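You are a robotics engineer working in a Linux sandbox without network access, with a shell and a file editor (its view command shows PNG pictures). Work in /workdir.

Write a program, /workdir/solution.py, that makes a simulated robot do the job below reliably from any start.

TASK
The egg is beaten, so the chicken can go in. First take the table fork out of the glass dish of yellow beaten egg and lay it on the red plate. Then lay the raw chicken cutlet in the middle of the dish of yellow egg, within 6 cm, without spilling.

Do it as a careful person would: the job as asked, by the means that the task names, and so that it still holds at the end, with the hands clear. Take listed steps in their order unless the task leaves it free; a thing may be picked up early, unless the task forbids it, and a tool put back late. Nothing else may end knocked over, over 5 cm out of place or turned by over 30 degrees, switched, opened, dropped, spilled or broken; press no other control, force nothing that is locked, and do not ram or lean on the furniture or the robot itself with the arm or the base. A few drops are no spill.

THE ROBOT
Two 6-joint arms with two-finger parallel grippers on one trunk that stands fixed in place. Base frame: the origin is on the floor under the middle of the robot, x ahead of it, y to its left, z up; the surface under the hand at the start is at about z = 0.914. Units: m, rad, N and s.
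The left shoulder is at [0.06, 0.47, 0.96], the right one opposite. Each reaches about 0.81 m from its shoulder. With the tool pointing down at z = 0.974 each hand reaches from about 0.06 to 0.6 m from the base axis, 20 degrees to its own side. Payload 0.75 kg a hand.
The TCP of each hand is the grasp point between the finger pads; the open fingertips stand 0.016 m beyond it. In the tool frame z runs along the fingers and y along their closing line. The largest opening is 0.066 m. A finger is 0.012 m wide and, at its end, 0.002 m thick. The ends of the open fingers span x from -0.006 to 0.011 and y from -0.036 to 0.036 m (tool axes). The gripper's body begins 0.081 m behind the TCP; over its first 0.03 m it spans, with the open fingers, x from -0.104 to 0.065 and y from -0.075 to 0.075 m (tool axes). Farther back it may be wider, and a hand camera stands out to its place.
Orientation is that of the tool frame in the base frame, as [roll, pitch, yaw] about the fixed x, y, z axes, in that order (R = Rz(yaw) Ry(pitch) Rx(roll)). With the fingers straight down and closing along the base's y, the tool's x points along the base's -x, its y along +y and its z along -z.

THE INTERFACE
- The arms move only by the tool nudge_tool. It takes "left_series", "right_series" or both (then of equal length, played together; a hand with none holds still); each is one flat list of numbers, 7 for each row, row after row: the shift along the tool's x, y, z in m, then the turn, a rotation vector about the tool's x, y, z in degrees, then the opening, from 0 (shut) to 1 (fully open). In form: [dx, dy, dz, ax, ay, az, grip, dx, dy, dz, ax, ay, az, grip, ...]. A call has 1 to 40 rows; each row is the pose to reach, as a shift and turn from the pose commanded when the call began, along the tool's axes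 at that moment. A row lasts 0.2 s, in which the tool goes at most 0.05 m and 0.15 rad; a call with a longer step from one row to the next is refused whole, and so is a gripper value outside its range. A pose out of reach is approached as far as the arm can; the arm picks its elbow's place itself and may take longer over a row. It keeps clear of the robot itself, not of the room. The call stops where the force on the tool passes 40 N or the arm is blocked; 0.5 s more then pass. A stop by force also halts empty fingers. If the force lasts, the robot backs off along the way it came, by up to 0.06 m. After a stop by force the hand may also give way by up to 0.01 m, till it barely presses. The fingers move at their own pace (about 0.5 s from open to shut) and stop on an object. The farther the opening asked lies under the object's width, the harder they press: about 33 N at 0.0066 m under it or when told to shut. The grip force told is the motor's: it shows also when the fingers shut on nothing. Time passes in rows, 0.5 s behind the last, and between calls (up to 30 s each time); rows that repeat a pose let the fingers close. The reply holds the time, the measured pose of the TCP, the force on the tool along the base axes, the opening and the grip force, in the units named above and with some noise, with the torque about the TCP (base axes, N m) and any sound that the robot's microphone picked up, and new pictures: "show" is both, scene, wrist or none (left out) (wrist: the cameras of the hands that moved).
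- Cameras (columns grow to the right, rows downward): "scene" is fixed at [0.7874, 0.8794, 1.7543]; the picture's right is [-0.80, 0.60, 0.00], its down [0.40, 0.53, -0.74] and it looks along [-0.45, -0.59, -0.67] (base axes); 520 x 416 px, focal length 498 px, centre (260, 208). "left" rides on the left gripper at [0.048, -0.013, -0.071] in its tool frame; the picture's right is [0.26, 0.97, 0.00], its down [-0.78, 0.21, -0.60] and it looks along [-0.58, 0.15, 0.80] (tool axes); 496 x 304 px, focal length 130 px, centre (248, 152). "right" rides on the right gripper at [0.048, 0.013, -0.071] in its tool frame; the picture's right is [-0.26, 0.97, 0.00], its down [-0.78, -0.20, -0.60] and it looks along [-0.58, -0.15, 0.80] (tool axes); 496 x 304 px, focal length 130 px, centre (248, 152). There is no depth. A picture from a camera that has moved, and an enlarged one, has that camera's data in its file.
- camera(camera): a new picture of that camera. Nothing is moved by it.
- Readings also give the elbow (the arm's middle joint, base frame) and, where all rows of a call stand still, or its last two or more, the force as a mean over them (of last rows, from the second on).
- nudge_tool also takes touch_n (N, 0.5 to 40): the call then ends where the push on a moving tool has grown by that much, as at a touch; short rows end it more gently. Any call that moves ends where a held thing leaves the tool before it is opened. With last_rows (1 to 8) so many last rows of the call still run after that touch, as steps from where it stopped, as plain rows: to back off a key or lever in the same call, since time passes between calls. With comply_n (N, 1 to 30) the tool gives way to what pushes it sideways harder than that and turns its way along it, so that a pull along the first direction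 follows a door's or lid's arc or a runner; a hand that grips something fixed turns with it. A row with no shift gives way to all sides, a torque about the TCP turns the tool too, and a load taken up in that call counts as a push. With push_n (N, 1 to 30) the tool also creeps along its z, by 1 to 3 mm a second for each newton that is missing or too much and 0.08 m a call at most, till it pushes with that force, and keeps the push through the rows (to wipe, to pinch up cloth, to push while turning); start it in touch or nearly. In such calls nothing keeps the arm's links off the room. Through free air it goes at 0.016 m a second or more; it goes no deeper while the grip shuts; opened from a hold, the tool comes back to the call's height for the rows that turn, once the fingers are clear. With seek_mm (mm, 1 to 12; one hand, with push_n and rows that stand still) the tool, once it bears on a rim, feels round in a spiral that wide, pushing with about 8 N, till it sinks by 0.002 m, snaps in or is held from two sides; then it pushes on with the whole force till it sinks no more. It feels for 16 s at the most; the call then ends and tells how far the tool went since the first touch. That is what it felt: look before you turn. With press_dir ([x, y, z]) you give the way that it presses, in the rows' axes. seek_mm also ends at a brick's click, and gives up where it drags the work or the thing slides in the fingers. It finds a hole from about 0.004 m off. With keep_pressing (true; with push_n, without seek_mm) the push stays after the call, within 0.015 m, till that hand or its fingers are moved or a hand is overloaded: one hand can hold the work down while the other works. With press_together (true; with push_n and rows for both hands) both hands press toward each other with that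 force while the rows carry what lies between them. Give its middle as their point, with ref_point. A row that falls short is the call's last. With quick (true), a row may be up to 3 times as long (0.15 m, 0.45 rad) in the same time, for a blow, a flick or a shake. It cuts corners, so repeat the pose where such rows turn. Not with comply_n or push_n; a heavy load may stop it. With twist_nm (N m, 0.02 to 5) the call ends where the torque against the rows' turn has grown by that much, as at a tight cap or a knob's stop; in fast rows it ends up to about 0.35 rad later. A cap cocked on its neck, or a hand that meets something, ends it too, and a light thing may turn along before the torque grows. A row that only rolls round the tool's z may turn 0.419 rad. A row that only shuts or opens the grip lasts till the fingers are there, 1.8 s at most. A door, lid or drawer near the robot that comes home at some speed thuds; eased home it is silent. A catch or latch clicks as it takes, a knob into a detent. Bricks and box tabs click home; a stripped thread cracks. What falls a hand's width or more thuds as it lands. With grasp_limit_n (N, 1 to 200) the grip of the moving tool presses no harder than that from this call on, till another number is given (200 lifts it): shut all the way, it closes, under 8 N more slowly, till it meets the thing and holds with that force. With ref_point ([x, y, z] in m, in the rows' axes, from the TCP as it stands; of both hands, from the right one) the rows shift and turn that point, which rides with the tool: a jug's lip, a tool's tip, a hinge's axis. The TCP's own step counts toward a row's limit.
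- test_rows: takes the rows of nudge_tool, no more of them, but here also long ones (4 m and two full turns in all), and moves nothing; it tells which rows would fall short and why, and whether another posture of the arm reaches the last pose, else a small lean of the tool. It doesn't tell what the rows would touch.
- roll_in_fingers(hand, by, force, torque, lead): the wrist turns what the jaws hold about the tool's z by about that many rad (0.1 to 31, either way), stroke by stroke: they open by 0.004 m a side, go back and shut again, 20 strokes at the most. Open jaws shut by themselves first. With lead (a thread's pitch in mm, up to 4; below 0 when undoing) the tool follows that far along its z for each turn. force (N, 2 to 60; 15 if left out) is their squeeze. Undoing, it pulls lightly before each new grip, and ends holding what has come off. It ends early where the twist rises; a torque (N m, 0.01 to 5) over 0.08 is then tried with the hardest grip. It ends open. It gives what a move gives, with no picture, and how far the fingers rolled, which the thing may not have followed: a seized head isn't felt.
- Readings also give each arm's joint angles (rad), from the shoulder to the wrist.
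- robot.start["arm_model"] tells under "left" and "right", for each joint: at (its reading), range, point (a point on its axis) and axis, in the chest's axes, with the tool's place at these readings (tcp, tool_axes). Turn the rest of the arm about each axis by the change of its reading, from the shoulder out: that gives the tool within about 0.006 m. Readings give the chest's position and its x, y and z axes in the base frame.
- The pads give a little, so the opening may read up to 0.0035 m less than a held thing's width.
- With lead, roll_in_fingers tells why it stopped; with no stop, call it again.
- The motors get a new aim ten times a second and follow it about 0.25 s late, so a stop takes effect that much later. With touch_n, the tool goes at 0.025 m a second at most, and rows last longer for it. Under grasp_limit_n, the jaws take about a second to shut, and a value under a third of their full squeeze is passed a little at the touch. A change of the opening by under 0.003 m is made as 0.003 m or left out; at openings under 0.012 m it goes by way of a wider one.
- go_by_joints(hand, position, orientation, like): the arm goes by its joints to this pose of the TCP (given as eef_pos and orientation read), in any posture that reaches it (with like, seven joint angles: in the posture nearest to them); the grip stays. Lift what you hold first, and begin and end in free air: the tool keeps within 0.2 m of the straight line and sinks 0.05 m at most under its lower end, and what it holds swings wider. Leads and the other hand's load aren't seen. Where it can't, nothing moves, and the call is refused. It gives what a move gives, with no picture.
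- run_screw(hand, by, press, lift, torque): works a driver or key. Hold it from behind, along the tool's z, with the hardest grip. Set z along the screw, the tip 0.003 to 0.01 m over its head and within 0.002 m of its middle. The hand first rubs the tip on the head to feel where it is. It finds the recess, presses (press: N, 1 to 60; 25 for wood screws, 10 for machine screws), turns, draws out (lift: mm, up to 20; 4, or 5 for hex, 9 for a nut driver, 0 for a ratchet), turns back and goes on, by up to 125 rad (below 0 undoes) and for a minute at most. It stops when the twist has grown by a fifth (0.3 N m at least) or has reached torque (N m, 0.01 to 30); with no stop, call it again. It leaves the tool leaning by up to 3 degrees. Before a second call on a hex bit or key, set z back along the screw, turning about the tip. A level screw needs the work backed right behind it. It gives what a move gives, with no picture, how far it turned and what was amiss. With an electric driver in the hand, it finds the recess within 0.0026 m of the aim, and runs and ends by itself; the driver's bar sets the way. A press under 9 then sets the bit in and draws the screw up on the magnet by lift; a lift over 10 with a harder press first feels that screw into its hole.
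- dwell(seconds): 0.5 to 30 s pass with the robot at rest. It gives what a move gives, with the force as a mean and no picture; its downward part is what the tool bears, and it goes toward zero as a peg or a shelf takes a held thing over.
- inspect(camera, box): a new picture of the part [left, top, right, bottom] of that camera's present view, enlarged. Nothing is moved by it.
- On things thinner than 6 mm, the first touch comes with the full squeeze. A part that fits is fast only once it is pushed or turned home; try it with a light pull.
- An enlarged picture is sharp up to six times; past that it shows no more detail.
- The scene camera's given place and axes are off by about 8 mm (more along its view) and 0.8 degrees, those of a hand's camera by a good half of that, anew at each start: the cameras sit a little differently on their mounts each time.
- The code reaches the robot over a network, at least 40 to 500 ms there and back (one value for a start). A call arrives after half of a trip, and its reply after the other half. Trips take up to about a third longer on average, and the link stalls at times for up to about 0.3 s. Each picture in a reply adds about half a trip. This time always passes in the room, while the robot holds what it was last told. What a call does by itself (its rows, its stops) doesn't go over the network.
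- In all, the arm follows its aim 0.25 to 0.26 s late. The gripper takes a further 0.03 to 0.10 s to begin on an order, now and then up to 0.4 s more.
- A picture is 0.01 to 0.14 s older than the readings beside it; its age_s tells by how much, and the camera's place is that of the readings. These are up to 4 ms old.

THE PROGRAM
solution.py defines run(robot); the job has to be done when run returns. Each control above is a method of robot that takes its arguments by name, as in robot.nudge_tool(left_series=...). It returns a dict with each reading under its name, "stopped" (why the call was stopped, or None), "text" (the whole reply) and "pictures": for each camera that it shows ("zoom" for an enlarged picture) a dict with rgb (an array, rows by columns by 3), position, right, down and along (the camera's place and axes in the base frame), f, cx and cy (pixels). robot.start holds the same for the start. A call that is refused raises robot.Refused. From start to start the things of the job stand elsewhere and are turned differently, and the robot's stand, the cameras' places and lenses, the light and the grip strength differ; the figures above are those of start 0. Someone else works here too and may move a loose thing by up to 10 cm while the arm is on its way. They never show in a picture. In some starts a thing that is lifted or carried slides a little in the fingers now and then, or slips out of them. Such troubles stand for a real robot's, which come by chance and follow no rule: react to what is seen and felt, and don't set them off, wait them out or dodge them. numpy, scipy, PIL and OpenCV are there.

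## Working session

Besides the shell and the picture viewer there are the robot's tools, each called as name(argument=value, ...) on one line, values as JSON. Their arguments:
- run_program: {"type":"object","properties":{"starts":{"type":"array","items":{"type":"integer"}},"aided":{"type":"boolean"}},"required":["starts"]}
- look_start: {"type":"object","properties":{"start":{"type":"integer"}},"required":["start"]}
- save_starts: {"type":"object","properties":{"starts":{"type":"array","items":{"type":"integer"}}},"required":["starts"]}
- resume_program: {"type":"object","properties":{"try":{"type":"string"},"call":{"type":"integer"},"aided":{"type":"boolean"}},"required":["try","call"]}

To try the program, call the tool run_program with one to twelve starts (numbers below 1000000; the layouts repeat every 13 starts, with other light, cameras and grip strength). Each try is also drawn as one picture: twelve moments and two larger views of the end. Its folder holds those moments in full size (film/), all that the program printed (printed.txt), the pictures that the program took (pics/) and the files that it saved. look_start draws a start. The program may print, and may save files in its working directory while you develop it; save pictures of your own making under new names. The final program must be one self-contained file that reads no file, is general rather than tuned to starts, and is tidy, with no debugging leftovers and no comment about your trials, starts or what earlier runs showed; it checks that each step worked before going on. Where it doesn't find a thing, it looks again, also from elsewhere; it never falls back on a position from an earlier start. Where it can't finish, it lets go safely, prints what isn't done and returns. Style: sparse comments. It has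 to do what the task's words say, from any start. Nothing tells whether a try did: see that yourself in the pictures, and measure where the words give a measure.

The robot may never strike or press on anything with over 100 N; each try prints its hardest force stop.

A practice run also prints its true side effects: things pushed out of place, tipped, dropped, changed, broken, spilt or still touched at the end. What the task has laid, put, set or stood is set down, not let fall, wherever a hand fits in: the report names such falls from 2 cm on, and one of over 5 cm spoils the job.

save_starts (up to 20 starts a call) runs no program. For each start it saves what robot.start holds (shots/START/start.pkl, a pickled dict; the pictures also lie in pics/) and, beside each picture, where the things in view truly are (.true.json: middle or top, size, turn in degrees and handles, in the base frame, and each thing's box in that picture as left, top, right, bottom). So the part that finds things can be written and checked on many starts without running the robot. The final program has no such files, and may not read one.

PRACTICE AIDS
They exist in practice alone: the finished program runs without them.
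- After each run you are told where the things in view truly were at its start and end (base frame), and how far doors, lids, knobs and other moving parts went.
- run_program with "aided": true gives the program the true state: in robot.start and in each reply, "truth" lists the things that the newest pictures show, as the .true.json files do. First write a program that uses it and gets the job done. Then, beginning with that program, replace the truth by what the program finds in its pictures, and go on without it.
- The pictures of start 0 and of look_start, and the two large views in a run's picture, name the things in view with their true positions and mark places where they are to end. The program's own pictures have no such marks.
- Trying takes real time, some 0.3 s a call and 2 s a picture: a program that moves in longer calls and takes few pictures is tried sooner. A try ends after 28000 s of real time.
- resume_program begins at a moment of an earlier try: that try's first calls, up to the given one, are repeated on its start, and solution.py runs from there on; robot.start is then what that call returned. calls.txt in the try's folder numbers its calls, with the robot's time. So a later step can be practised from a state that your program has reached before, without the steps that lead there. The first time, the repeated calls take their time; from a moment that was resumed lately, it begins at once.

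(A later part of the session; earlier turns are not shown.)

```bash
cd /workdir/dev && cat p1_base.py p3_arm.py hooks.py; cat /tmp/ed.py /tmp/t.py build.sh force_droop.sh
```

```text
"""Lays the fork from the egg dish on the red plate, then lays the cutlet in the middle of the egg."""
import contextlib
import itertools
import math
from functools import cached_property, lru_cache

import cv2
import numpy as np
from scipy.optimize import least_squares
from scipy.spatial.transform import Rotation

TOP = 0.914
UP = np.array([0.0, 0.0, 1.0])
WORK_AREA = np.array([[0.2, -0.42], [0.72, 0.58]])
FRONT_EDGE = 0.325
BACK_ROW, BACK_ROW_TOP = 0.655, 0.975
BOTTLE_GAP, BOTTLE_TOP = 0.22, 1.125

# Round things: the circle that is seen (radius, height, the slant of view at which the side below it shows)
# and the upper surface by radius.
EGG = (0.1055, 0.9275, 0.45)
PLATE = (0.09, 0.942, 1.3)
DISH_SHAPE = ([0, 0.105, 0.116, 0.138, 0.1385], [0.919, 0.919, 0.965, 0.965, TOP])
PLATE_SHAPE = ([0, 0.052, 0.062, 0.09, 0.0905], [0.9205, 0.9205, 0.933, 0.943, TOP])
DISH_TOP = 0.966

# The fork, x from the handle to the tines and z out of its back: x, half width, z.
FORK = np.array([[-0.101, 0.004, -0.005], [-0.097, 0.008, -0.005], [0.010, 0.0032, -0.003],
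                 [0.035, 0.0035, 0.002], [0.053, 0.0108, 0.007], [0.066, 0.0122, 0.007],
                 [0.080, 0.0118, 0.003], [0.100, 0.0108, -0.005]])

FINGER_TIP = 0.016
FULL_OPENING = 0.066
FORK_OPENING = 0.036
FORK_MATCH, SURE_FORK_MATCH = 0.18, 0.34
FULL_GRIP, LIGHT_GRIP = 200, 4
CUTLET_FORCE, CUTLET_FOLD = 6, 0.034
HELD_WIDTH = {"fork": (0.001, 0.027), "cutlet": (0.006, 0.045)}
PARK_HEIGHT = 1.17
HOVER, VIEW_HEIGHT = 0.045, 0.1
CLEARANCE = 0.035
LEG = 0.035
COST_LIMIT = 40
ROUNDS = 14


class Trouble(Exception):
    """A step did not work out; the job looks again and retries."""


class Slip(Trouble):
    """The held thing has left the fingers."""


def turn(vector):
    return Rotation.from_rotvec(vector).as_matrix()


def angle_between(a, b):
    return Rotation.from_matrix(a @ b.T).magnitude()


def wrap(angle):
    return (angle + math.pi) % (2 * math.pi) - math.pi


def bearing(vector):
    return math.atan2(vector[1], vector[0])


def level(angle):
    return np.array([math.cos(angle), math.sin(angle), 0.0])


def at(point, z):
    return np.array([point[0], point[1], z])


def apart(a, b):
    return math.hypot(a[0] - b[0], a[1] - b[1])


def facing(yaw, lean=0.0):
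    """Tool axes with the fingers down and leaning toward yaw; the hand camera looks that way too."""
    return turn(yaw * UP) @ turn([0, math.pi - lean, 0])


def all_of(*values):
    """Every combination of the values, as one array for each kind."""
    return np.array(list(itertools.product(*values))).T


def ring(centre, radius, z, count=120):
    a = np.linspace(0, 2 * math.pi, count, endpoint=False)
    return np.stack([centre[0] + radius * np.cos(a), centre[1] + radius * np.sin(a), np.full(count, z)], 1)


def split_turn(axes):
    """Tool axes as a yaw and a lean from pointing straight down."""
    off = axes @ facing(0).T
    _, _, z, w = Rotation.from_matrix(off).as_quat()
    yaw = 2 * math.atan2(z, w)
    return yaw, Rotation.from_matrix(turn(-yaw * UP) @ off).as_rotvec()


def between(start, end):
    """Poses from start to end, close enough together for one row each."""
    rotation = Rotation.from_matrix(end[1] @ start[1].T).as_rotvec()
    count = math.ceil(max(np.linalg.norm(end[0] - start[0]) / 0.049, np.linalg.norm(rotation) / 0.148, 0.1))
    return [(start[0] + (end[0] - start[0]) * k / count, turn(rotation * k / count) @ start[1])
            for k in range(1, count + 1)]


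def zoom_box(view, points):
    """A box of the view that holds the points, in the picture's proportions."""
    size = np.array(view.rgb.shape[1::-1], float)
    uv = np.clip(view.project(points), 0, size)
    low, high = uv.min(0), uv.max(0)
    extent = size * np.clip(((high - low) / size).max() + 0.04, 0.18, 1)
    corner = np.clip((low + high - extent) / 2, 0, size - extent)
    return [int(v) for v in np.r_[corner, corner + extent]]


class Arm:
    """One arm. Poses are the readings, corrected by what its camera has shown of their error."""

    REACH = 0.572
    FRICTION = np.array([0.0025, 0.018, 0.009, 0.004, 0.005, 0.004])

    def __init__(self, robot, readings, side):
        self.robot, self.readings, self.side = robot, readings, side
        model = readings["arm_model"][side]
        points = np.array(model["point"])
        self.shoulder = points[1] + readings["chest position"]
        self.upper = np.linalg.norm(points[3] - points[1])
        self.fore = np.linalg.norm(points[5] - points[3])
        self.hand = np.linalg.norm(model["tcp"] - points[5])
        self.grip = 1.0
        self.tilt, self.levelled = np.eye(3), False
        self.aim = self.read_pose()
        self.sag = np.array([0, -0.005, -0.002, 0, -0.002, 0])
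        self.first_view = View(readings["pictures"][side])
        self.camera_place = self.axes.T @ (self.first_view.place - self.tcp)
        self.camera_axes = self.axes.T @ self.first_view.axes
        self.mount, self.mount_match = fit_mount(self.first_view, self.tcp, self.axes, self.opening)
        self.mount_match = min(self.mount_match, 0.6)

    def read_pose(self):
        angles = self.readings[self.side + "_orientation"]
        return np.array(self.readings[self.side + "_eef_pos"]), Rotation.from_euler("xyz", angles).as_matrix()

    @property
    def tcp(self):
        return self.read_pose()[0]

    @property
    def axes(self):
        return self.tilt @ self.read_pose()[1]

    @property
    def pose(self):
        return self.tcp, self.axes

    @property
    def opening(self):
        return self.readings[self.side + "_opening"]

    @property
    def squeeze(self):
        return self.readings[self.side + "_grasp_force"]

    def links(self, tcp, axes):
        """The wrist's place from the shoulder, the forearm's direction and the elbow's axis."""
        wrist = tcp - self.hand * axes[..., 2] - self.shoulder
        reach = np.linalg.norm(wrist, axis=-1, keepdims=True)
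        out = wrist * [1, 1, 0] / np.linalg.norm(wrist[..., :2], axis=-1, keepdims=True)
        drop = np.arccos(np.minimum((reach ** 2 + self.fore ** 2 - self.upper ** 2) / (2 * reach * self.fore), 0.995))
        slope = np.arcsin(wrist[..., 2:] / reach) - drop
        return wrist, out * np.cos(slope) + UP * np.sin(slope), np.cross(UP, out)

    def posture(self, tcp, axes):
        """Distance of the wrist from the shoulder, forearm roll, wrist bend and wrist roll."""
        wrist, forearm, side = self.links(tcp, axes)
        x, y, z = ((forearm * axes[..., k]).sum(-1) for k in range(3))
        across, below = ((way * axes[..., 2]).sum(-1) for way in (side, np.cross(side, forearm)))
        return np.linalg.norm(wrist, axis=-1), np.arctan2(across, below), np.arccos(z.clip(-1, 1)), np.arctan2(y, -x)

    def jacobian(self, tcp, axes):
        wrist, forearm, side = self.links(tcp, axes)
        bend = np.cross(forearm, axes[:, 2])
        spins = np.array([UP, side, side, forearm, bend / np.linalg.norm(bend), axes[:, 2]])
        places = self.shoulder + np.array([0 * wrist, 0 * wrist, wrist - self.fore * forearm, wrist, wrist, wrist])
        return np.hstack([np.cross(spins, tcp - places), spins]).T

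    def joint_steps(self, start, end):
        change = np.r_[end[0] - start[0], Rotation.from_matrix(end[1] @ start[1].T).as_rotvec()]
        return np.linalg.solve(self.jacobian(*start), change)

    def strain(self, tcp, axes):
        """Zero for an easy pose, about one at a limit of the arm and steeply more past it."""
        reach, forearm, bend, roll = self.posture(tcp, axes)
        shares = np.array([(reach - 0.5) / (self.REACH - 0.5), (0.3 - reach) / 0.08, (abs(forearm) - 0.8) / 0.9,
                           (0.8 - bend) / 0.45, (bend - 1.85) / 0.22, (abs(roll) - 2.4) / 0.45]).clip(0)
        return (shares ** 2 + 100 * (shares - 1).clip(0)).sum(0)

    def route(self, first, last, pace, pivot=np.zeros(3)):
        """Poses that take the pivot (tool axes) straight there, turning the way the wrist allows."""
        (yaw0, lean0), (yaw1, lean1) = split_turn(first[1]), split_turn(last[1])
        start, end = first[0] + first[1] @ pivot, last[0] + last[1] @ pivot
        short, routes = wrap(yaw1 - yaw0), []
        for swing in (short, short - math.copysign(2 * math.pi, short)):
            rotation = abs(swing) + np.linalg.norm(lean1 - lean0)
            waist = abs(wrap(bearing(end - self.shoulder) - bearing(start - self.shoulder)))
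            travel = np.linalg.norm(end - start) + rotation * np.linalg.norm(pivot)
            count = math.ceil(max(travel / pace, rotation / min(pace * 4, 0.135), waist / 0.07, 0.1) * 1.25 + 0.4)
            ramp = np.minimum(np.minimum(np.arange(count), np.arange(count)[::-1]) + 1, max(count / 5, 1))
            share = np.r_[0, np.cumsum(ramp) / ramp.sum()][:, None]
            axes = turn((yaw0 + share * swing) * UP) @ turn(lean0 + share * (lean1 - lean0)) @ facing(0)
            tcps = start + share * (end - start) - axes @ pivot
            routes.append([(self.within_reach(*pose), pose[1]) for pose in zip(tcps[1:], axes[1:])])
            if np.abs(np.diff(self.posture(tcps, axes)[3])).max() < 3:
                return routes[-1]
        return routes[0]

    def within_reach(self, tcp, axes):
        wrist = tcp - self.hand * axes[:, 2] - self.shoulder
        spare = math.sqrt((self.REACH + 0.012) ** 2 - wrist[2] ** 2) - math.hypot(*wrist[:2])
        return tcp + level(bearing(wrist)) * min(spare, 0)

    def send(self, aims, **options):
        tcp, axes = self.aim
        rows = [np.r_[axes.T @ (p - tcp), Rotation.from_matrix(axes.T @ a).as_rotvec(degrees=True), self.grip]
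                for p, a in aims]
        series = {self.side + "_series": [float(v) for v in np.ravel(rows)]}
        reply = self.robot.nudge_tool(show="none", **series, **options)
        self.readings.update(reply)
        fell_short = any("out of reach" in key for key in reply)
        self.aim = self.read_pose() if reply["stopped"] or fell_short else aims[-1]
        if reply["stopped"]:
            kind = Slip if "left the tool" in reply["stopped"] else Trouble
            raise kind(f"the {self.side} arm {reply['stopped']}")

    def play(self, poses, **options):
        """Follows the poses, aiming each joint ahead by what friction and sag take away."""
        last = self.read_pose()
        lead = self.joint_steps(last, self.aim)
        aims, run = [self.aim], np.zeros(6)
        for tcp, axes in poses:
            pose = tcp, self.tilt.T @ axes
            step = self.joint_steps(last, pose)
            run = np.where(run * step > 0, run + step, step)
            lead = np.where(np.abs(run) > 0.002, self.sag + np.sign(run) * self.FRICTION, lead)
            ahead = self.jacobian(*pose) @ lead
            aims += between(aims[-1], (pose[0] + ahead[:3], turn(ahead[3:]) @ pose[1]))
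            last = pose
        for first in range(1, len(aims), 40):
            self.send(aims[first:first + 40], **options)
        found = self.joint_steps(self.read_pose(), self.aim)
        if np.abs(step).max() < 0.05:
            self.sag += 0.7 * (np.abs(run) > 0.002) * np.clip(found - lead, -0.01, 0.01)
            self.sag = np.clip(self.sag, -self.FRICTION - 0.006, self.FRICTION + 0.006)
        if _VERBOSE: print('   err',((self.tcp-poses[-1][0])*1000).round(1),'run',run.round(3),'found',found.round(3)) #D

    def move(self, tcp, axes=None, pace=0.04, within=0.008, tries=3):
        """Goes straight there, then makes up for what the soft joints have left over."""
        axes = self.axes if axes is None else axes
        tcp = self.within_reach(np.asarray(tcp, float), axes)
        for _ in range(tries):
            if np.linalg.norm(self.tcp - tcp) < within and angle_between(self.axes, axes) < 0.03 + 3 * within:
                break
            self.play(self.route(self.pose, (tcp, axes), pace))

    def descend(self, tcp, axes):
        """Lines up over the pose while sinking, so that the joints keep their direction, then goes down on it."""
        for height in (0.028, 0.025, 0.022, 0.02):
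            above = self.within_reach(tcp + height * UP, axes)
            self.play(self.route(self.pose, (above, axes), 0.012))
            if apart(self.tcp, above) < 0.0025 and angle_between(self.axes, axes) < 0.04:
                break
        self.play(self.route(self.pose, (self.within_reach(tcp, axes), axes), 0.007))

    def relax(self):
        """Stops pressing on what the tool may have met."""
        tcp, axes = self.read_pose()
        ahead = self.jacobian(tcp, axes) @ self.sag
        self.send(between(self.aim, (tcp + ahead[:3], turn(ahead[3:]) @ axes)))

    def set_grip(self, width, force=None, rows=1):
        self.grip = width / FULL_OPENING
        self.send([self.aim] * rows, **({"grasp_limit_n": force} if force else {}))

    def mounted(self, view):
        """Puts the view's camera where it truly is, and gives the tool's pose for it."""
        axes = view.axes @ self.camera_axes.T
        tcp = view.place - axes @ self.camera_place
        axes = self.tilt @ axes
        view.place, view.axes = tcp + axes @ (self.camera_place + self.mount), axes @ self.camera_axes
        return tcp, axes

    def look(self, points):
        """An enlarged view of the points from the hand's camera."""
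        whole = self.first_view
        whole.place, whole.axes = self.tcp + self.axes @ self.camera_place, self.axes @ self.camera_axes
        tips = self.tcp + np.array([[x, y, 0.01] for x in (-0.02, 0.02) for y in (-0.05, 0.05)]) @ self.axes.T
        box = zoom_box(whole, np.vstack([points, tips]))
        view = View(self.robot.inspect(camera=self.side, box=box)["pictures"]["zoom"])
        tcp, axes = self.mounted(view)
        if self.mount_match < 0.8 and self.opening > 0.06:
            view.place = view.place - axes @ self.mount
            mount, match = fit_mount(view, tcp, axes, self.opening)
            if match > self.mount_match:
                self.mount, self.mount_match = mount, match
            view.place = view.place + axes @ self.mount
        view.hidden = hand_mask(view, tcp, axes, self.opening)
        view.pivot, view.arm = tcp, self
        return view

    def level_on(self, view, colour, centre, disc):
        """Finds the disc in the view and learns from it how the hand is truly tilted. Gives its centre or None."""
        slack = 0.02 if self.levelled else 0.06
        fit = fit_disc(view, colour, centre, disc, [slack, slack, 0.001])
        if fit is None:
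            return None
        self.tilt, self.levelled = fit[1] @ self.tilt, True
        return fit[0]




# ---- development hooks ----
import pickle as _pk
np.set_printoptions(precision=4, suppress=True, linewidth=200)
_LOG = []
_TRUTH = {}
class _Spy:
    def __init__(s, r):
        s.r = r; s.start = r.start; s.Refused = r.Refused; s.n = 0; s.note(r.start)
    def note(s, d):
        t = d.get('truth')
        if t:
            for o in (t if isinstance(t, list) else t['things']): _TRUTH[o['name'].split()[-1] if 'corn' not in o['name'] and 'crumb' not in o['name'] else 'x'] = o
    def __getattr__(s, name):
        def f(**k):
            d = getattr(s.r, name)(**k); s.n += 1; s.note(d)
            _LOG.append((s.n, name, k, {a: b for a, b in d.items() if a != 'text'}))
            if name == 'nudge_tool' and (_VERBOSE==2 or d['stopped']):
                h = 'left' if 'left_series' in k else 'right'
                print(file=open('dbg.txt','a'), *(f'  [{s.n}]', h[0], len(k[h + '_series']) // 7, d[h + '_eef_pos'], d[h + '_force'], d[h + '_opening'], d[h + '_grasp_force'], d['stopped'] or '', [l for l in d['text'].split('\n') if 'sound' in l or 'heard' in l] or ''))
            return d
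        return f
_VERBOSE = False
_run = run
def run(robot):
    try: _run(_Spy(robot))
    finally: _pk.dump(_LOG, open('log.pkl', 'wb'))

def dbg(job, text, arm=None):
    c = job.counter; n = job.robot.n; out = f'[{n} {job.readings["time_s"]:.0f}s] {text}'
    def e(name, v, k=2):
        t = _TRUTH.get(name)
        if v is None: return ''
        return f' {name}' + (f'_err {((v[:k] - t["centre"][:k]) * 1000).round()}' if t else f' {v[:k].round(3)}')
    w = text.split()[0]
    if w in ('survey',): out += e('dish', c.dish) + e('plate', c.plate) + e('cutlet', c.cutlet)
    if w in ('sight', 'glance'): name = text.split()[1]; out += e(name, getattr(c, name))
    if w == 'sight': out += f' {arm.side} tilt {Rotation.from_matrix(arm.tilt).as_rotvec(degrees=True).round(1)[:2]} mm {arm.mount_match:.2f}' if arm else ' scene'
    if 'cutlet' in w and w != 'cutlet': out += e('cutlet', c.cutlet)
    t = _TRUTH.get('fork')
    if t and ('fork' in w or w in ('shut', 'at')): out += f' | fork {t["centre"]} {math.radians(t["yaw"]):.3f} {t["tilt"]}'
    if w == 'at': out += f' F {job.readings[arm.side + "_force"]}'
    open('dbg.txt','a').write(out+'\n')
    _LOG.append((n, 'dbg', dict(text=text, dish=c.dish, plate=c.plate, fork=None if c.fork is None else c.fork.copy(), cutlet=c.cutlet, shift=job.scene_shift.copy(), arms=[(a.tilt, a.mount) for a in job.arms]), {}))
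def sub(f,a,b):
    p='/workdir/dev/'+f;s=open(p).read();assert s.count(a)==1,(f,a,s.count(a));open(p,'w').write(s.replace(a,b))
exec(open('/workdir/dev/lib.py').read())
def plan(c,arms):
    out='';tot=None
    for leg in range(3):
        t0=time.time();P=ForkPlan(c,arms);t,ch,(tcp,ax),hold=P.pick();a=arms[ch[0]];tot=tot or t
        a.readings[a.side+'_eef_pos']=tcp;a.readings[a.side+'_orientation']=Rotation.from_matrix(ax).as_euler('xyz')
        _,(t2,a2)=P.lay(a,hold);pose=P.poses[P.best]
        out+=f" | {a.side[0]} {t:.1f} s {hold[0][0]:.3f} z {hold[0][2]*1000:.0f} b {math.degrees(math.asin(hold[1][0,2])):.0f} f{ch[1]%2} st {a.strain(tcp,ax):.1f} roll {a.posture(tcp,ax)[3]:.1f} -> {pose[:2].round(2)} yaw {math.degrees(pose[3])%360:.0f} off {apart(pose,c.plate):.3f} lean {math.degrees(math.acos(min(-a2[2,2],1))):.0f} st {a.strain(t2,a2):.1f} cut {c.from_cutlet(on_fork(pose,SPINE)):.2f} {time.time()-t0:.1f}s"
        c.fork=pose
        if apart(pose,c.plate)<.05: break
    return tot,out
def setup(s):
    st=pickle.load(open(f'/workdir/shots/{s}/start.pkl','rb'));T=truth(s)
    arms=[Arm(None,dict(st),k) for k in('left','right')]
    c=Counter();c.dish=np.array(T['egg pie dish']['centre'][:2]);c.plate=np.array(T['red side plate']['centre'][:2]);c.cutlet=np.array(T['chicken cutlet']['centre'][:2]);c.left_end=c.dish[1]+BOTTLE_GAP
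    f=T['table fork'];c.fork=c.at_rest([*f['centre'],math.radians(f['yaw']),0,0])[0]
    return c,arms
if __name__=='__main__':
  for s in (0,1,2,3,4,5,6,7,9,10,11,12):
    print(s,plan(*setup(s))[1])
#!/bin/bash
cd /workdir
if [ "$1" = final ]; then cat dev/p1_base.py dev/p2_vision.py dev/p3_arm.py dev/p4_plan.py dev/p5_job.py | grep -v ' #D$' > solution.py
else cat dev/p1_base.py dev/p2_vision.py dev/p3_arm.py dev/p4_plan.py ${2:-dev/p5_job.py} dev/hooks.py > solution.py; fi
python3 -c "import ast;ast.parse(open('solution.py').read())"; wc -l solution.py
cd /workdir; dev/build.sh; python3 - <<'EOF2'
s=open('/workdir/solution.py').read()
a="            arm.play(trail[-1])\n"
assert s.count(a)==1
s=s.replace(a,a+"""            if not hasattr(self,'_d') and arm.tcp[1]<self.counter.dish[1]-0.13 and apart(placed(*arm.pose,self.load[arm])[-1],self.counter.dish)>0.2:
                self._d=1;arm.set_grip(0,1,rows=7);arm.set_grip(0,1,rows=7)
                with contextlib.suppress(Slip): arm.set_grip(arm.opening+0.0001,rows=3)
                arm.set_grip(0,200,rows=4);self.scene_view(arm.tcp,0.2);return False
""")
open('/workdir/solution.py','w').write(s)
EOF2
```

```bash
cd /workdir/dev && cat p2_vision.py; cat sum.py
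```

```text
def blur(image, sigma):
    return cv2.GaussianBlur(image, (0, 0), sigma)


def sample(image, uv, outside=0.0):
    """Bilinear values of an image at pixels of shape (rows, columns, 2)."""
    uv = np.clip(uv, -99, 9999).astype(np.float32)
    return cv2.remap(image, uv, None, cv2.INTER_LINEAR, borderValue=(outside,) * 4)


class View:
    """A picture with its camera; `hidden` marks where the own hand is in the way."""

    def __init__(self, picture):
        self.rgb = np.asarray(picture["rgb"])
        self.place = np.array(picture["position"], float)
        self.axes = np.array([picture["right"], picture["down"], picture["along"]], float).T
        self.f = picture["f"]
        self.middle = np.array([picture["cx"], picture["cy"]]) - 0.5
        self.pivot, self.arm = self.place, None
        self.hidden = np.zeros(self.rgb.shape[:2], np.float32)

    def project(self, points):
        q = (np.asarray(points) - self.place) @ self.axes
        return q[..., :2] / np.maximum(q[..., 2:], 1e-3) * self.f + self.middle

    def on_plane(self, uv, z):
        q = (np.asarray(uv, float) - self.middle) / self.f
        ray = q @ self.axes[:, :2].T + self.axes[:, 2]
        return self.place + ray * (z - self.place[2]) / np.minimum(ray[..., 2:], -1e-3)

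    def pixels_per_metre(self, point):
        return self.f / max((point - self.place) @ self.axes[:, 2], 0.03)

    def sees(self, points):
        uv = self.project(points).reshape(1, -1, 2)
        return sample(self.hidden, uv, 1.0)[0] < 0.5

    @cached_property
    def colours(self):
        """Logarithms of red, green and blue, balanced on the pale counter."""
        log = np.log(blur(self.rgb.astype(np.float32), 0.7) + 12)
        tint = np.stack([log[..., 0] - log[..., 1], log[..., 2] - log[..., 1]], -1)
        pale = (np.abs(tint).max(-1) < 0.3) & (log[..., 1] > 4.5) & (self.rgb.max(-1) < 254)
        if pale.sum() > 200:
            log -= np.median(log[pale] - log[pale][:, 1:2], 0)
        return log

    @cached_property
    def red(self):
        r, g, b = cv2.split(self.colours)
        return np.clip(r - np.maximum(g, b) - np.maximum(g - b, 0), 0, 0.5) / 0.5

    @cached_property
    def yellow(self):
        r, g, b = cv2.split(self.colours)
        return np.clip(np.minimum(r, g) - b - np.maximum(r - g - 0.2, 0), 0, 0.6) / 0.6

    def from_above(self, image, corner, shape, z, cell, outside=0.0):
        cells = np.indices(shape).transpose(1, 2, 0) * cell + corner
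        return sample(image, self.project(np.dstack([cells, np.full(shape, z)])), outside)


def blobs(mask, corner, cell):
    """Outlines in metres of the patches of a map from above."""
    found = cv2.findContours(mask.astype(np.uint8), cv2.RETR_EXTERNAL, cv2.CHAIN_APPROX_NONE)[0]
    return [(c[:, 0, ::-1] * cell + corner).astype(np.float32) for c in found if len(c) > 20]


def spot_disc(view, colour, disc):
    """Rough centre of the disc of that colour, or None."""
    radius, z, _ = disc
    cell, corner = 0.004, WORK_AREA[0] - 0.16
    shape = tuple(((WORK_AREA[1] + 0.16 - corner) / cell).astype(int))
    fill = np.minimum(view.from_above(colour, corner, shape, z, cell) * 1.6, 1)
    reach = np.hypot(*(np.indices((71, 71)) - 35)) * cell
    inner, outer = reach < radius, (reach > radius + 0.004) & (reach < radius + 0.025)
    match = cv2.filter2D(fill, -1, (inner / inner.sum() - outer / outer.sum()).astype(np.float32))[35:-35, 35:-35]
    if match.max() < 0.4:
        return None
    return (np.array(np.unravel_index(match.argmax(), match.shape)) + 35) * cell + corner


def rim_pixels(view, colour, centre, disc, width):
    """Where the colour ends near the disc's outline: pixels, outward normals and which of them count."""
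    radius, z, slant = disc
    rim = ring(centre, radius, z)
    sharp = ((view.place - rim) * (rim - at(centre, z))).sum(1) / radius < slant * (view.place[2] - z)
    radii = radius + np.linspace(-width, width, 61)
    spokes = view.project(np.stack([ring(centre, r, z) for r in radii], 1))
    values, clear = sample(colour, spokes), sample(view.hidden, spokes, 1.0) < 0.5
    span = int(np.clip(0.0025 / width * 30, 2, 12))
    drop = np.zeros_like(values)
    drop[:, span:-span] = (values[:, :-2 * span] - values[:, 2 * span:]) * clear[:, :-2 * span] * clear[:, 2 * span:]
    weights = np.clip(drop - 0.8 * drop.max(1, keepdims=True), 0, None) + 1e-9
    weights *= np.abs(np.arange(61) - drop.argmax(1)[:, None]) <= 2 * span
    pixels = (spokes * weights[..., None]).sum(1) / weights.sum(1)[:, None]
    along = np.roll(spokes[:, 30], 1, 0) - np.roll(spokes[:, 30], -1, 0)
    normals = along[:, ::-1] * [1, -1] / (np.linalg.norm(along, axis=1)[:, None] + 1e-9)
    return pixels, normals, sharp & (drop.max(1) > 0.25)


def fit_disc(view, colour, centre, disc, slack):
    """Fits a level circle of known size, letting the camera tilt and rise within the slack.

    Gives the centre, the tilt and the rise and leaves the view so, or None.
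    """
    start = view.place, view.axes

    def misfit(x):
        tilt = turn([x[2], x[3], 0])
        view.place, view.axes = view.pivot + tilt @ (start[0] - view.pivot) + x[4] * UP, tilt @ start[1]
        off = ((view.project(ring(x[:2], *disc[:2])) - pixels) * normals).sum(1)
        return off[good] / view.pixels_per_metre(at(x[:2], disc[1]))

    def errors(x):
        return np.r_[100 * width * np.arcsinh(np.arcsinh(misfit(x) * 5 / width)), x[2:] / slack]

    x = np.array([centre[0], centre[1], 0, 0, 0])
    for width in (0.035, 0.02, 0.01, 0.006):
        pixels, normals, good = rim_pixels(view, colour, x[:2], disc, width)
        if good.sum() < 30:
            break
        x = least_squares(errors, x, x_scale=0.01).x
        if (np.abs(misfit(x)) < 0.0017).sum() >= 42 and width < 0.01 and (np.abs(x[2:] / slack) < 3.5).all():
            view.pivot = view.pivot + x[4] * UP
            return x[:2], turn([x[2], x[3], 0]), x[4]
    view.place, view.axes = start
    return None


def fork_line(x, side=0.0):
    x = np.asarray(x, float)
    return np.stack([x, side * np.interp(x, FORK[:, 0], FORK[:, 1]), np.interp(x, FORK[:, 0], FORK[:, 2])], -1)


SPINE = fork_line(np.linspace(-0.1, 0.1, 9))


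@lru_cache
def fork_cuts(gap, step):
    """Cuts across the fork as four points each (outside, inside, inside, outside), their weights and which must show.

    Two cuts lie past the handle, where no fork should be, and three run lengthwise over its end.
    """
    x = np.r_[np.arange(-0.094, 0.032, step), np.arange(0.04, 0.095, step * 0.7), -0.111, -0.121]
    width = np.interp(x, FORK[1:, 0], FORK[1:, 1])
    inner = (width - gap).clip(0)
    cuts = np.repeat(fork_line(x)[:, None], 4, 1)
    cuts[..., 1] = np.stack([-width - gap, -inner, inner, width + gap], 1)
    ends = [fork_line(-0.101 + gap * np.array([-1.5, 1.5, 1.5, -1.5])) + [0, y, 0] for y in (-0.002, 0, 0.002)]
    weights = np.r_[np.full(len(x) - 2, step / 0.2), -0.05, -0.05, 0.03, 0.03, 0.03]
    return np.vstack([cuts, ends]), weights, np.r_[(x > -0.1) & (x < 0.056), 1, 1, 1]


def fork_axes(poses):
    """A fork pose is x, y, z, yaw, pitch (tines down) and roll."""
    return Rotation.from_euler("ZYX", np.asarray(poses)[..., 3:]).as_matrix()


def upright(poses):
    return fork_axes(np.asarray(poses) * [1, 1, 1, 1, 1, 0])


def on_fork(poses, points):
    return np.asarray(poses)[..., None, :3] + points @ np.swapaxes(fork_axes(poses), -1, -2)


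def ground(points, dish, plate, margin=0.0):
    """The greatest height of counter, dish or plate within the margin round each point."""
    height = np.full(points.shape[:-1], TOP)
    for centre, shape in ((dish, DISH_SHAPE), (plate, PLATE_SHAPE)):
        reach = np.hypot(points[..., 0] - centre[0], points[..., 1] - centre[1])
        height = np.maximum(height, np.interp(np.clip(shape[0][-2], reach - margin, reach + margin), *shape))
    return height


def at_rest(poses, dish, plate):
    """The poses with the height and pitch at which the fork lies on what is under it."""
    poses = np.array(poses, float, ndmin=2)
    x = np.linspace(-0.1, 0.1, 26)
    under = (fork_line(x)[:, 2] - 0.001) * np.cos(poses[:, 5:]) - 0.002
    way = np.stack([np.cos(poses[:, 3]), np.sin(poses[:, 3])], -1)[:, None]
    rows, slope = np.arange(len(poses)), np.zeros(len(poses))
    for _ in range(2):
        along = x / np.hypot(1, slope)[:, None]
        need = ground(poses[:, None, :2] + along[..., None] * way, dish, plate) - under
        for _ in range(3):
            excess = need + slope[:, None] * along
            back, front = excess[:, :12].argmax(1), excess[:, 13:].argmax(1) + 13
            slope = (need[rows, back] - need[rows, front]) / (along[rows, front] - along[rows, back])
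    poses[:, 2] = need[rows, back] + slope * along[rows, back]
    poses[:, 4] = np.arctan(slope)
    return poses


def climb(starts, spread, score, rounds, tries=60):
    """Random local search from each start; the spread narrows round by round."""
    rng = np.random.default_rng(0)
    best = np.array(starts, float, ndmin=2)
    for k in range(rounds):
        steps = rng.normal(size=(len(best), tries, best.shape[1])) * spread * 0.75 ** k
        steps *= rng.random(steps.shape) < 0.7
        steps[:, 0] = 0
        trial = best[:, None] + steps
        values = score(trial.reshape(-1, best.shape[1])).reshape(len(best), tries)
        best = trial[np.arange(len(best)), values.argmax(1)]
    return best, values.max(1)


def shows_glass(view, dish):
    """The pixels that may show a glass rim, which is as thin and grey as the fork."""
    pixels = np.indices(view.hidden.shape)[::-1].transpose(1, 2, 0)
    points = np.array([view.on_plane(pixels, z)[..., :2] for z in (TOP, DISH_TOP)])
    return ((np.linalg.norm(points - dish, axis=-1) < 0.15) | (points[..., 0] > BACK_ROW - 0.02)).any(0)


class ForkFinder:
    """Looks for the fork's shape among the thin grey things of a view; a match is about 1 at best."""

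    def __init__(self, view, dish, plate, near):
        self.view, self.dish, self.plate = view, dish, plate
        seen = view.sees(near)
        scales = [view.pixels_per_metre(point) for point in (near[seen] if seen.any() else near)]
        self.scale, size = min(scales), min(int(0.025 * max(scales)) * 2 + 1, 151)
        behind = cv2.medianBlur(np.ascontiguousarray(view.rgb), size).astype(np.float32)
        power = ((np.log(blur(view.rgb.astype(np.float32), 0.6) + 12) - np.log(behind + 12)) ** 2).mean(-1)
        tint = ((np.ptp(view.colours, axis=-1) - 0.1) / 0.25).clip(0, 1)
        gaps = cv2.getStructuringElement(cv2.MORPH_ELLIPSE, (int(0.003 * self.scale) * 2 + 1,) * 2)
        thin = cv2.morphologyEx(power / (power + 0.029) * (1 - tint), cv2.MORPH_CLOSE, gaps)
        tint = np.minimum(tint, 1 - thin)
        backdrop = np.where(shows_glass(view, dish), tint, 1 - thin)
        dark = ((90 - behind.max(-1)) / 30).clip(0, 1)
        self.maps = np.dstack([thin, tint, backdrop, np.maximum(view.hidden, 0.7 * dark)]).astype(np.float32)
        self.smoothed = lru_cache(lambda gap: blur(self.maps, max(0.45 * gap * self.scale, 0.4)))

    def match(self, poses, gap, step=0.005):
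        cuts, weights, needed = fork_cuts(gap, step)
        points = on_fork(poses, cuts.reshape(-1, 3))
        values = sample(self.smoothed(gap), self.view.project(points), 1.0).reshape(len(poses), -1, 4, 4)
        thin, tint, backdrop, hidden = values.transpose(3, 2, 0, 1)
        strip = (thin[1] + thin[2]) / 2 - 0.3 * (thin[0] + thin[3]) - 0.4 * np.maximum(thin[0], thin[3])
        strip = strip.clip(0) * (1 + 0.7 * np.minimum(backdrop[0], backdrop[3]))
        middle = points[:, 1::4]
        in_egg = np.hypot(middle[..., 0] - self.dish[0], middle[..., 1] - self.dish[1]) < EGG[0]
        dry = np.where(in_egg, middle[..., 2] - EGG[1], 1) / 0.004
        lack = 0.25 * (1 + tint[1] + tint[2]) * needed
        evidence = strip * (dry + 1.3).clip(0, 1) - lack * dry.clip(0, 1)
        return (evidence * (1 - np.maximum(hidden[0], hidden[3]))) @ weights

    def refine(self, pose):
        """The best matching pose close to the given one, and its match."""
        slack = np.array([0.004, 0.004, 0.002, 0.03, 0.02, 0.15])
        best = np.tile(pose, (4, 1))
        for gap, share in ((0.0018, 1.0), (0.001, 0.4)):
            def score(poses):
                return self.match(poses, gap) - 0.012 * (((poses - pose) / slack) ** 2).sum(1)
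            best, values = climb(best, slack * share, score, 8, 100)
        best = best[values.argmax()]
        return best, float(self.match(best[None], 0.0018)[0])

    def search(self, centre, radius, yaws=np.radians(np.arange(0, 360, 3)), likely_roll=0.0):
        """The best resting pose with its middle within the radius, and its match."""
        along, across = np.meshgrid(np.arange(-radius, radius, 0.014), np.arange(-radius, radius, 0.004))
        inside = np.hypot(along, across) < radius
        grid = np.stack([along[inside], across[inside]], 1)
        fits = []
        for roll in (0, math.pi):
            seeds = []
            for yaw in yaws:
                poses = np.zeros((len(grid), 6))
                poses[:, :2], poses[:, 3], poses[:, 5] = grid @ turn(yaw * UP)[:2, :2].T + centre[:2], yaw, roll
                poses = at_rest(poses, self.dish, self.plate)
                values = self.match(poses, 0.0035, 0.014)
                seeds += [(values[k], poses[k]) for k in np.argsort(-values)[:4]]
            seeds = [pose for _, pose in sorted(seeds, key=lambda seed: -seed[0])[:50]]
            best, values = climb(seeds, np.array([0.006, 0.006, 0, 0.035, 0, 0]),
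                                 lambda poses: self.match(at_rest(poses, self.dish, self.plate), 0.0022, 0.008), 6, 40)
            fits += [self.refine(pose) for pose in at_rest(best[np.argsort(-values)[:3]], self.dish, self.plate)]
        self.fits = fits #D
        return max(fits, key=lambda fit: fit[1] + 0.03 * math.cos(fit[0][5] - likely_roll))


def finger_outline(opening):
    """Points on the fingertips' silhouettes in the tool frame, points beside them, and the side of the dark."""
    points, beside, sides = [], [], []
    for sign in (-1, 1):
        y = sign * (opening / 2 + 0.001)
        corners = np.array([[0.0105, y + sign * 0.008, -0.003], [0.006, y + sign * 0.0006, 0.017],
                            [0.006, y, 0.017], [-0.0045, y, 0.017], [-0.0077, y, -0.003]])
        for k in (0, 2, 3):
            share = np.linspace(0.12, 0.88, 7)[:, None]
            points.append(corners[k] + share * (corners[k + 1] - corners[k]))
            beside.append(corners[k] + (share + 0.02) * (corners[k + 1] - corners[k]))
            sides += [sign] * 7
    return np.vstack(points), np.vstack(beside), np.array(sides)


def fit_mount(view, tcp, axes, opening):
    """How far the hand camera sits from its stated place (tool axes), judged by the dark fingertips."""
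    points, beside, sides = finger_outline(opening)
    light = blur(np.log(view.rgb.max(-1).astype(np.float32) + 10), 0.8)
    spread = np.array([0.005, 0.004, 0.007])

    def contrast(shifts, gap):
        uv = view.project(tcp + (points - shifts[:, None]) @ axes.T)
        way = view.project(tcp + (beside - shifts[:, None]) @ axes.T) - uv
        out = way[..., ::-1] * [-1, 1] / np.linalg.norm(way, axis=-1, keepdims=True) * sides[:, None] * gap
        return np.clip(sample(light, uv + out) - sample(light, uv - out), -0.2, 0.9).mean(1)

    best = np.random.default_rng(0).normal(size=(12, 3)) * spread
    for gap, share in ((0.03, 1.0), (0.012, 0.3), (0.004, 0.1)):
        best, values = climb(best, spread * share, lambda shifts: contrast(shifts, gap * view.f), 6)
    best = best[values.argmax()]
    return best, float(contrast(best[None], 0.012 * view.f)[0])


def hand_mask(view, tcp, axes, opening):
    mask = np.zeros(view.rgb.shape[:2], np.uint8)
    sections = [(0.018, -0.005, 0.007, 0.003), (-0.015, -0.010, 0.014, 0.014), (-0.045, -0.016, 0.02, 0.035),
                (-0.06, -0.05, 0.012, 0.06)]
    for sign in (-1, 1):
        for pair in zip(sections, sections[1:]):
            corners = np.array([[x, sign * (opening / 2 + y), z] for z, x0, x1, thick in pair
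                                for x in (x0, x1) for y in (0, thick)])
            uv = np.clip(view.project(tcp + corners @ axes.T), -5000, 5000)
            cv2.fillConvexPoly(mask, cv2.convexHull(uv.round().astype(np.int32)), 1)
    size = int(view.f / 60) * 2 + 1
    return cv2.dilate(mask, np.ones((size, size), np.uint8)).astype(np.float32)


def find_cutlet(view, near, radius, dish, plate):
    """Outline of the cutlet from above, within the radius of a point, or None."""
    cell, corner = 0.001, np.asarray(near[:2]) - radius - 0.06
    z = EGG[1] + 0.002 if apart(near, dish) < EGG[0] else TOP + 0.006
    shape = (int(2 * (radius + 0.06) / cell),) * 2
    r, g, b = cv2.split(view.from_above(view.colours, corner, shape, z, cell))
    hidden = view.from_above(view.hidden, corner, shape, z, cell, 1.0) > 0.5
    points = np.dstack([np.indices(shape).transpose(1, 2, 0) * cell + corner, np.full(shape, z)])

    def covered_by(centre, disc, margin):
        seen = view.on_plane(view.project(points), disc[1])
        return np.hypot(seen[..., 0] - centre[0], seen[..., 1] - centre[1]) < disc[0] + margin

    over_egg = covered_by(dish, EGG, 0.014)
    meat = np.where(over_egg, r - g > 0.07 + 0.4 * np.maximum(g - b, 0), (r - g > 0.12) & (r - b > 0.16))
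    meat &= ~hidden & ~covered_by(plate, PLATE, 0.004) & (r > 3.9)
    disc = cv2.getStructuringElement(cv2.MORPH_ELLIPSE, (7, 7))
    meat = cv2.morphologyEx(cv2.morphologyEx(meat.astype(np.uint8), cv2.MORPH_CLOSE, disc), cv2.MORPH_OPEN, disc)
    found = []
    for outline in blobs(meat, corner, cell):
        area, longest = cv2.contourArea(outline), 2 * cv2.minEnclosingCircle(outline)[1]
        if not 0.0012 < area < 0.008 or longest > 0.13:
            continue
        middle = middle_of(outline)
        core = np.linalg.norm(points[..., :2] - middle, axis=-1) < 0.015
        orange = np.median((g - b)[core]) > 0.19 and not over_egg[core].any()
        if apart(middle, near) < radius and middle[0] < BACK_ROW and middle[1] < dish[1] + BOTTLE_GAP and not orange:
            found.append((abs(math.log(area / 0.004)) + 0.5 * apart(middle, near) / radius, outline))
    return min(found, key=lambda item: item[0])[1].astype(float) if found else None


def middle_of(outline):
    moments = cv2.moments(np.asarray(outline, np.float32) * 1000)
    return np.array([moments["m10"], moments["m01"]]) / moments["m00"] / 1000


import sys,glob,re
for run in sorted(glob.glob(f'/workdir/runs/{int(sys.argv[1]):03d}_start*'),key=lambda r:int(r.split('start')[1])):
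    if len(sys.argv)>2 and run.split('start')[1] not in sys.argv[2:]: continue
    print('==',run.split('/')[-1])
    for l in open(run+'/dbg.txt'):
        if re.search(r'\] (sight (dish|plate) True.*scene|survey|cutlet plan|lifted|find_cutlet)',l): continue
        print(l.rstrip()[:175])
```

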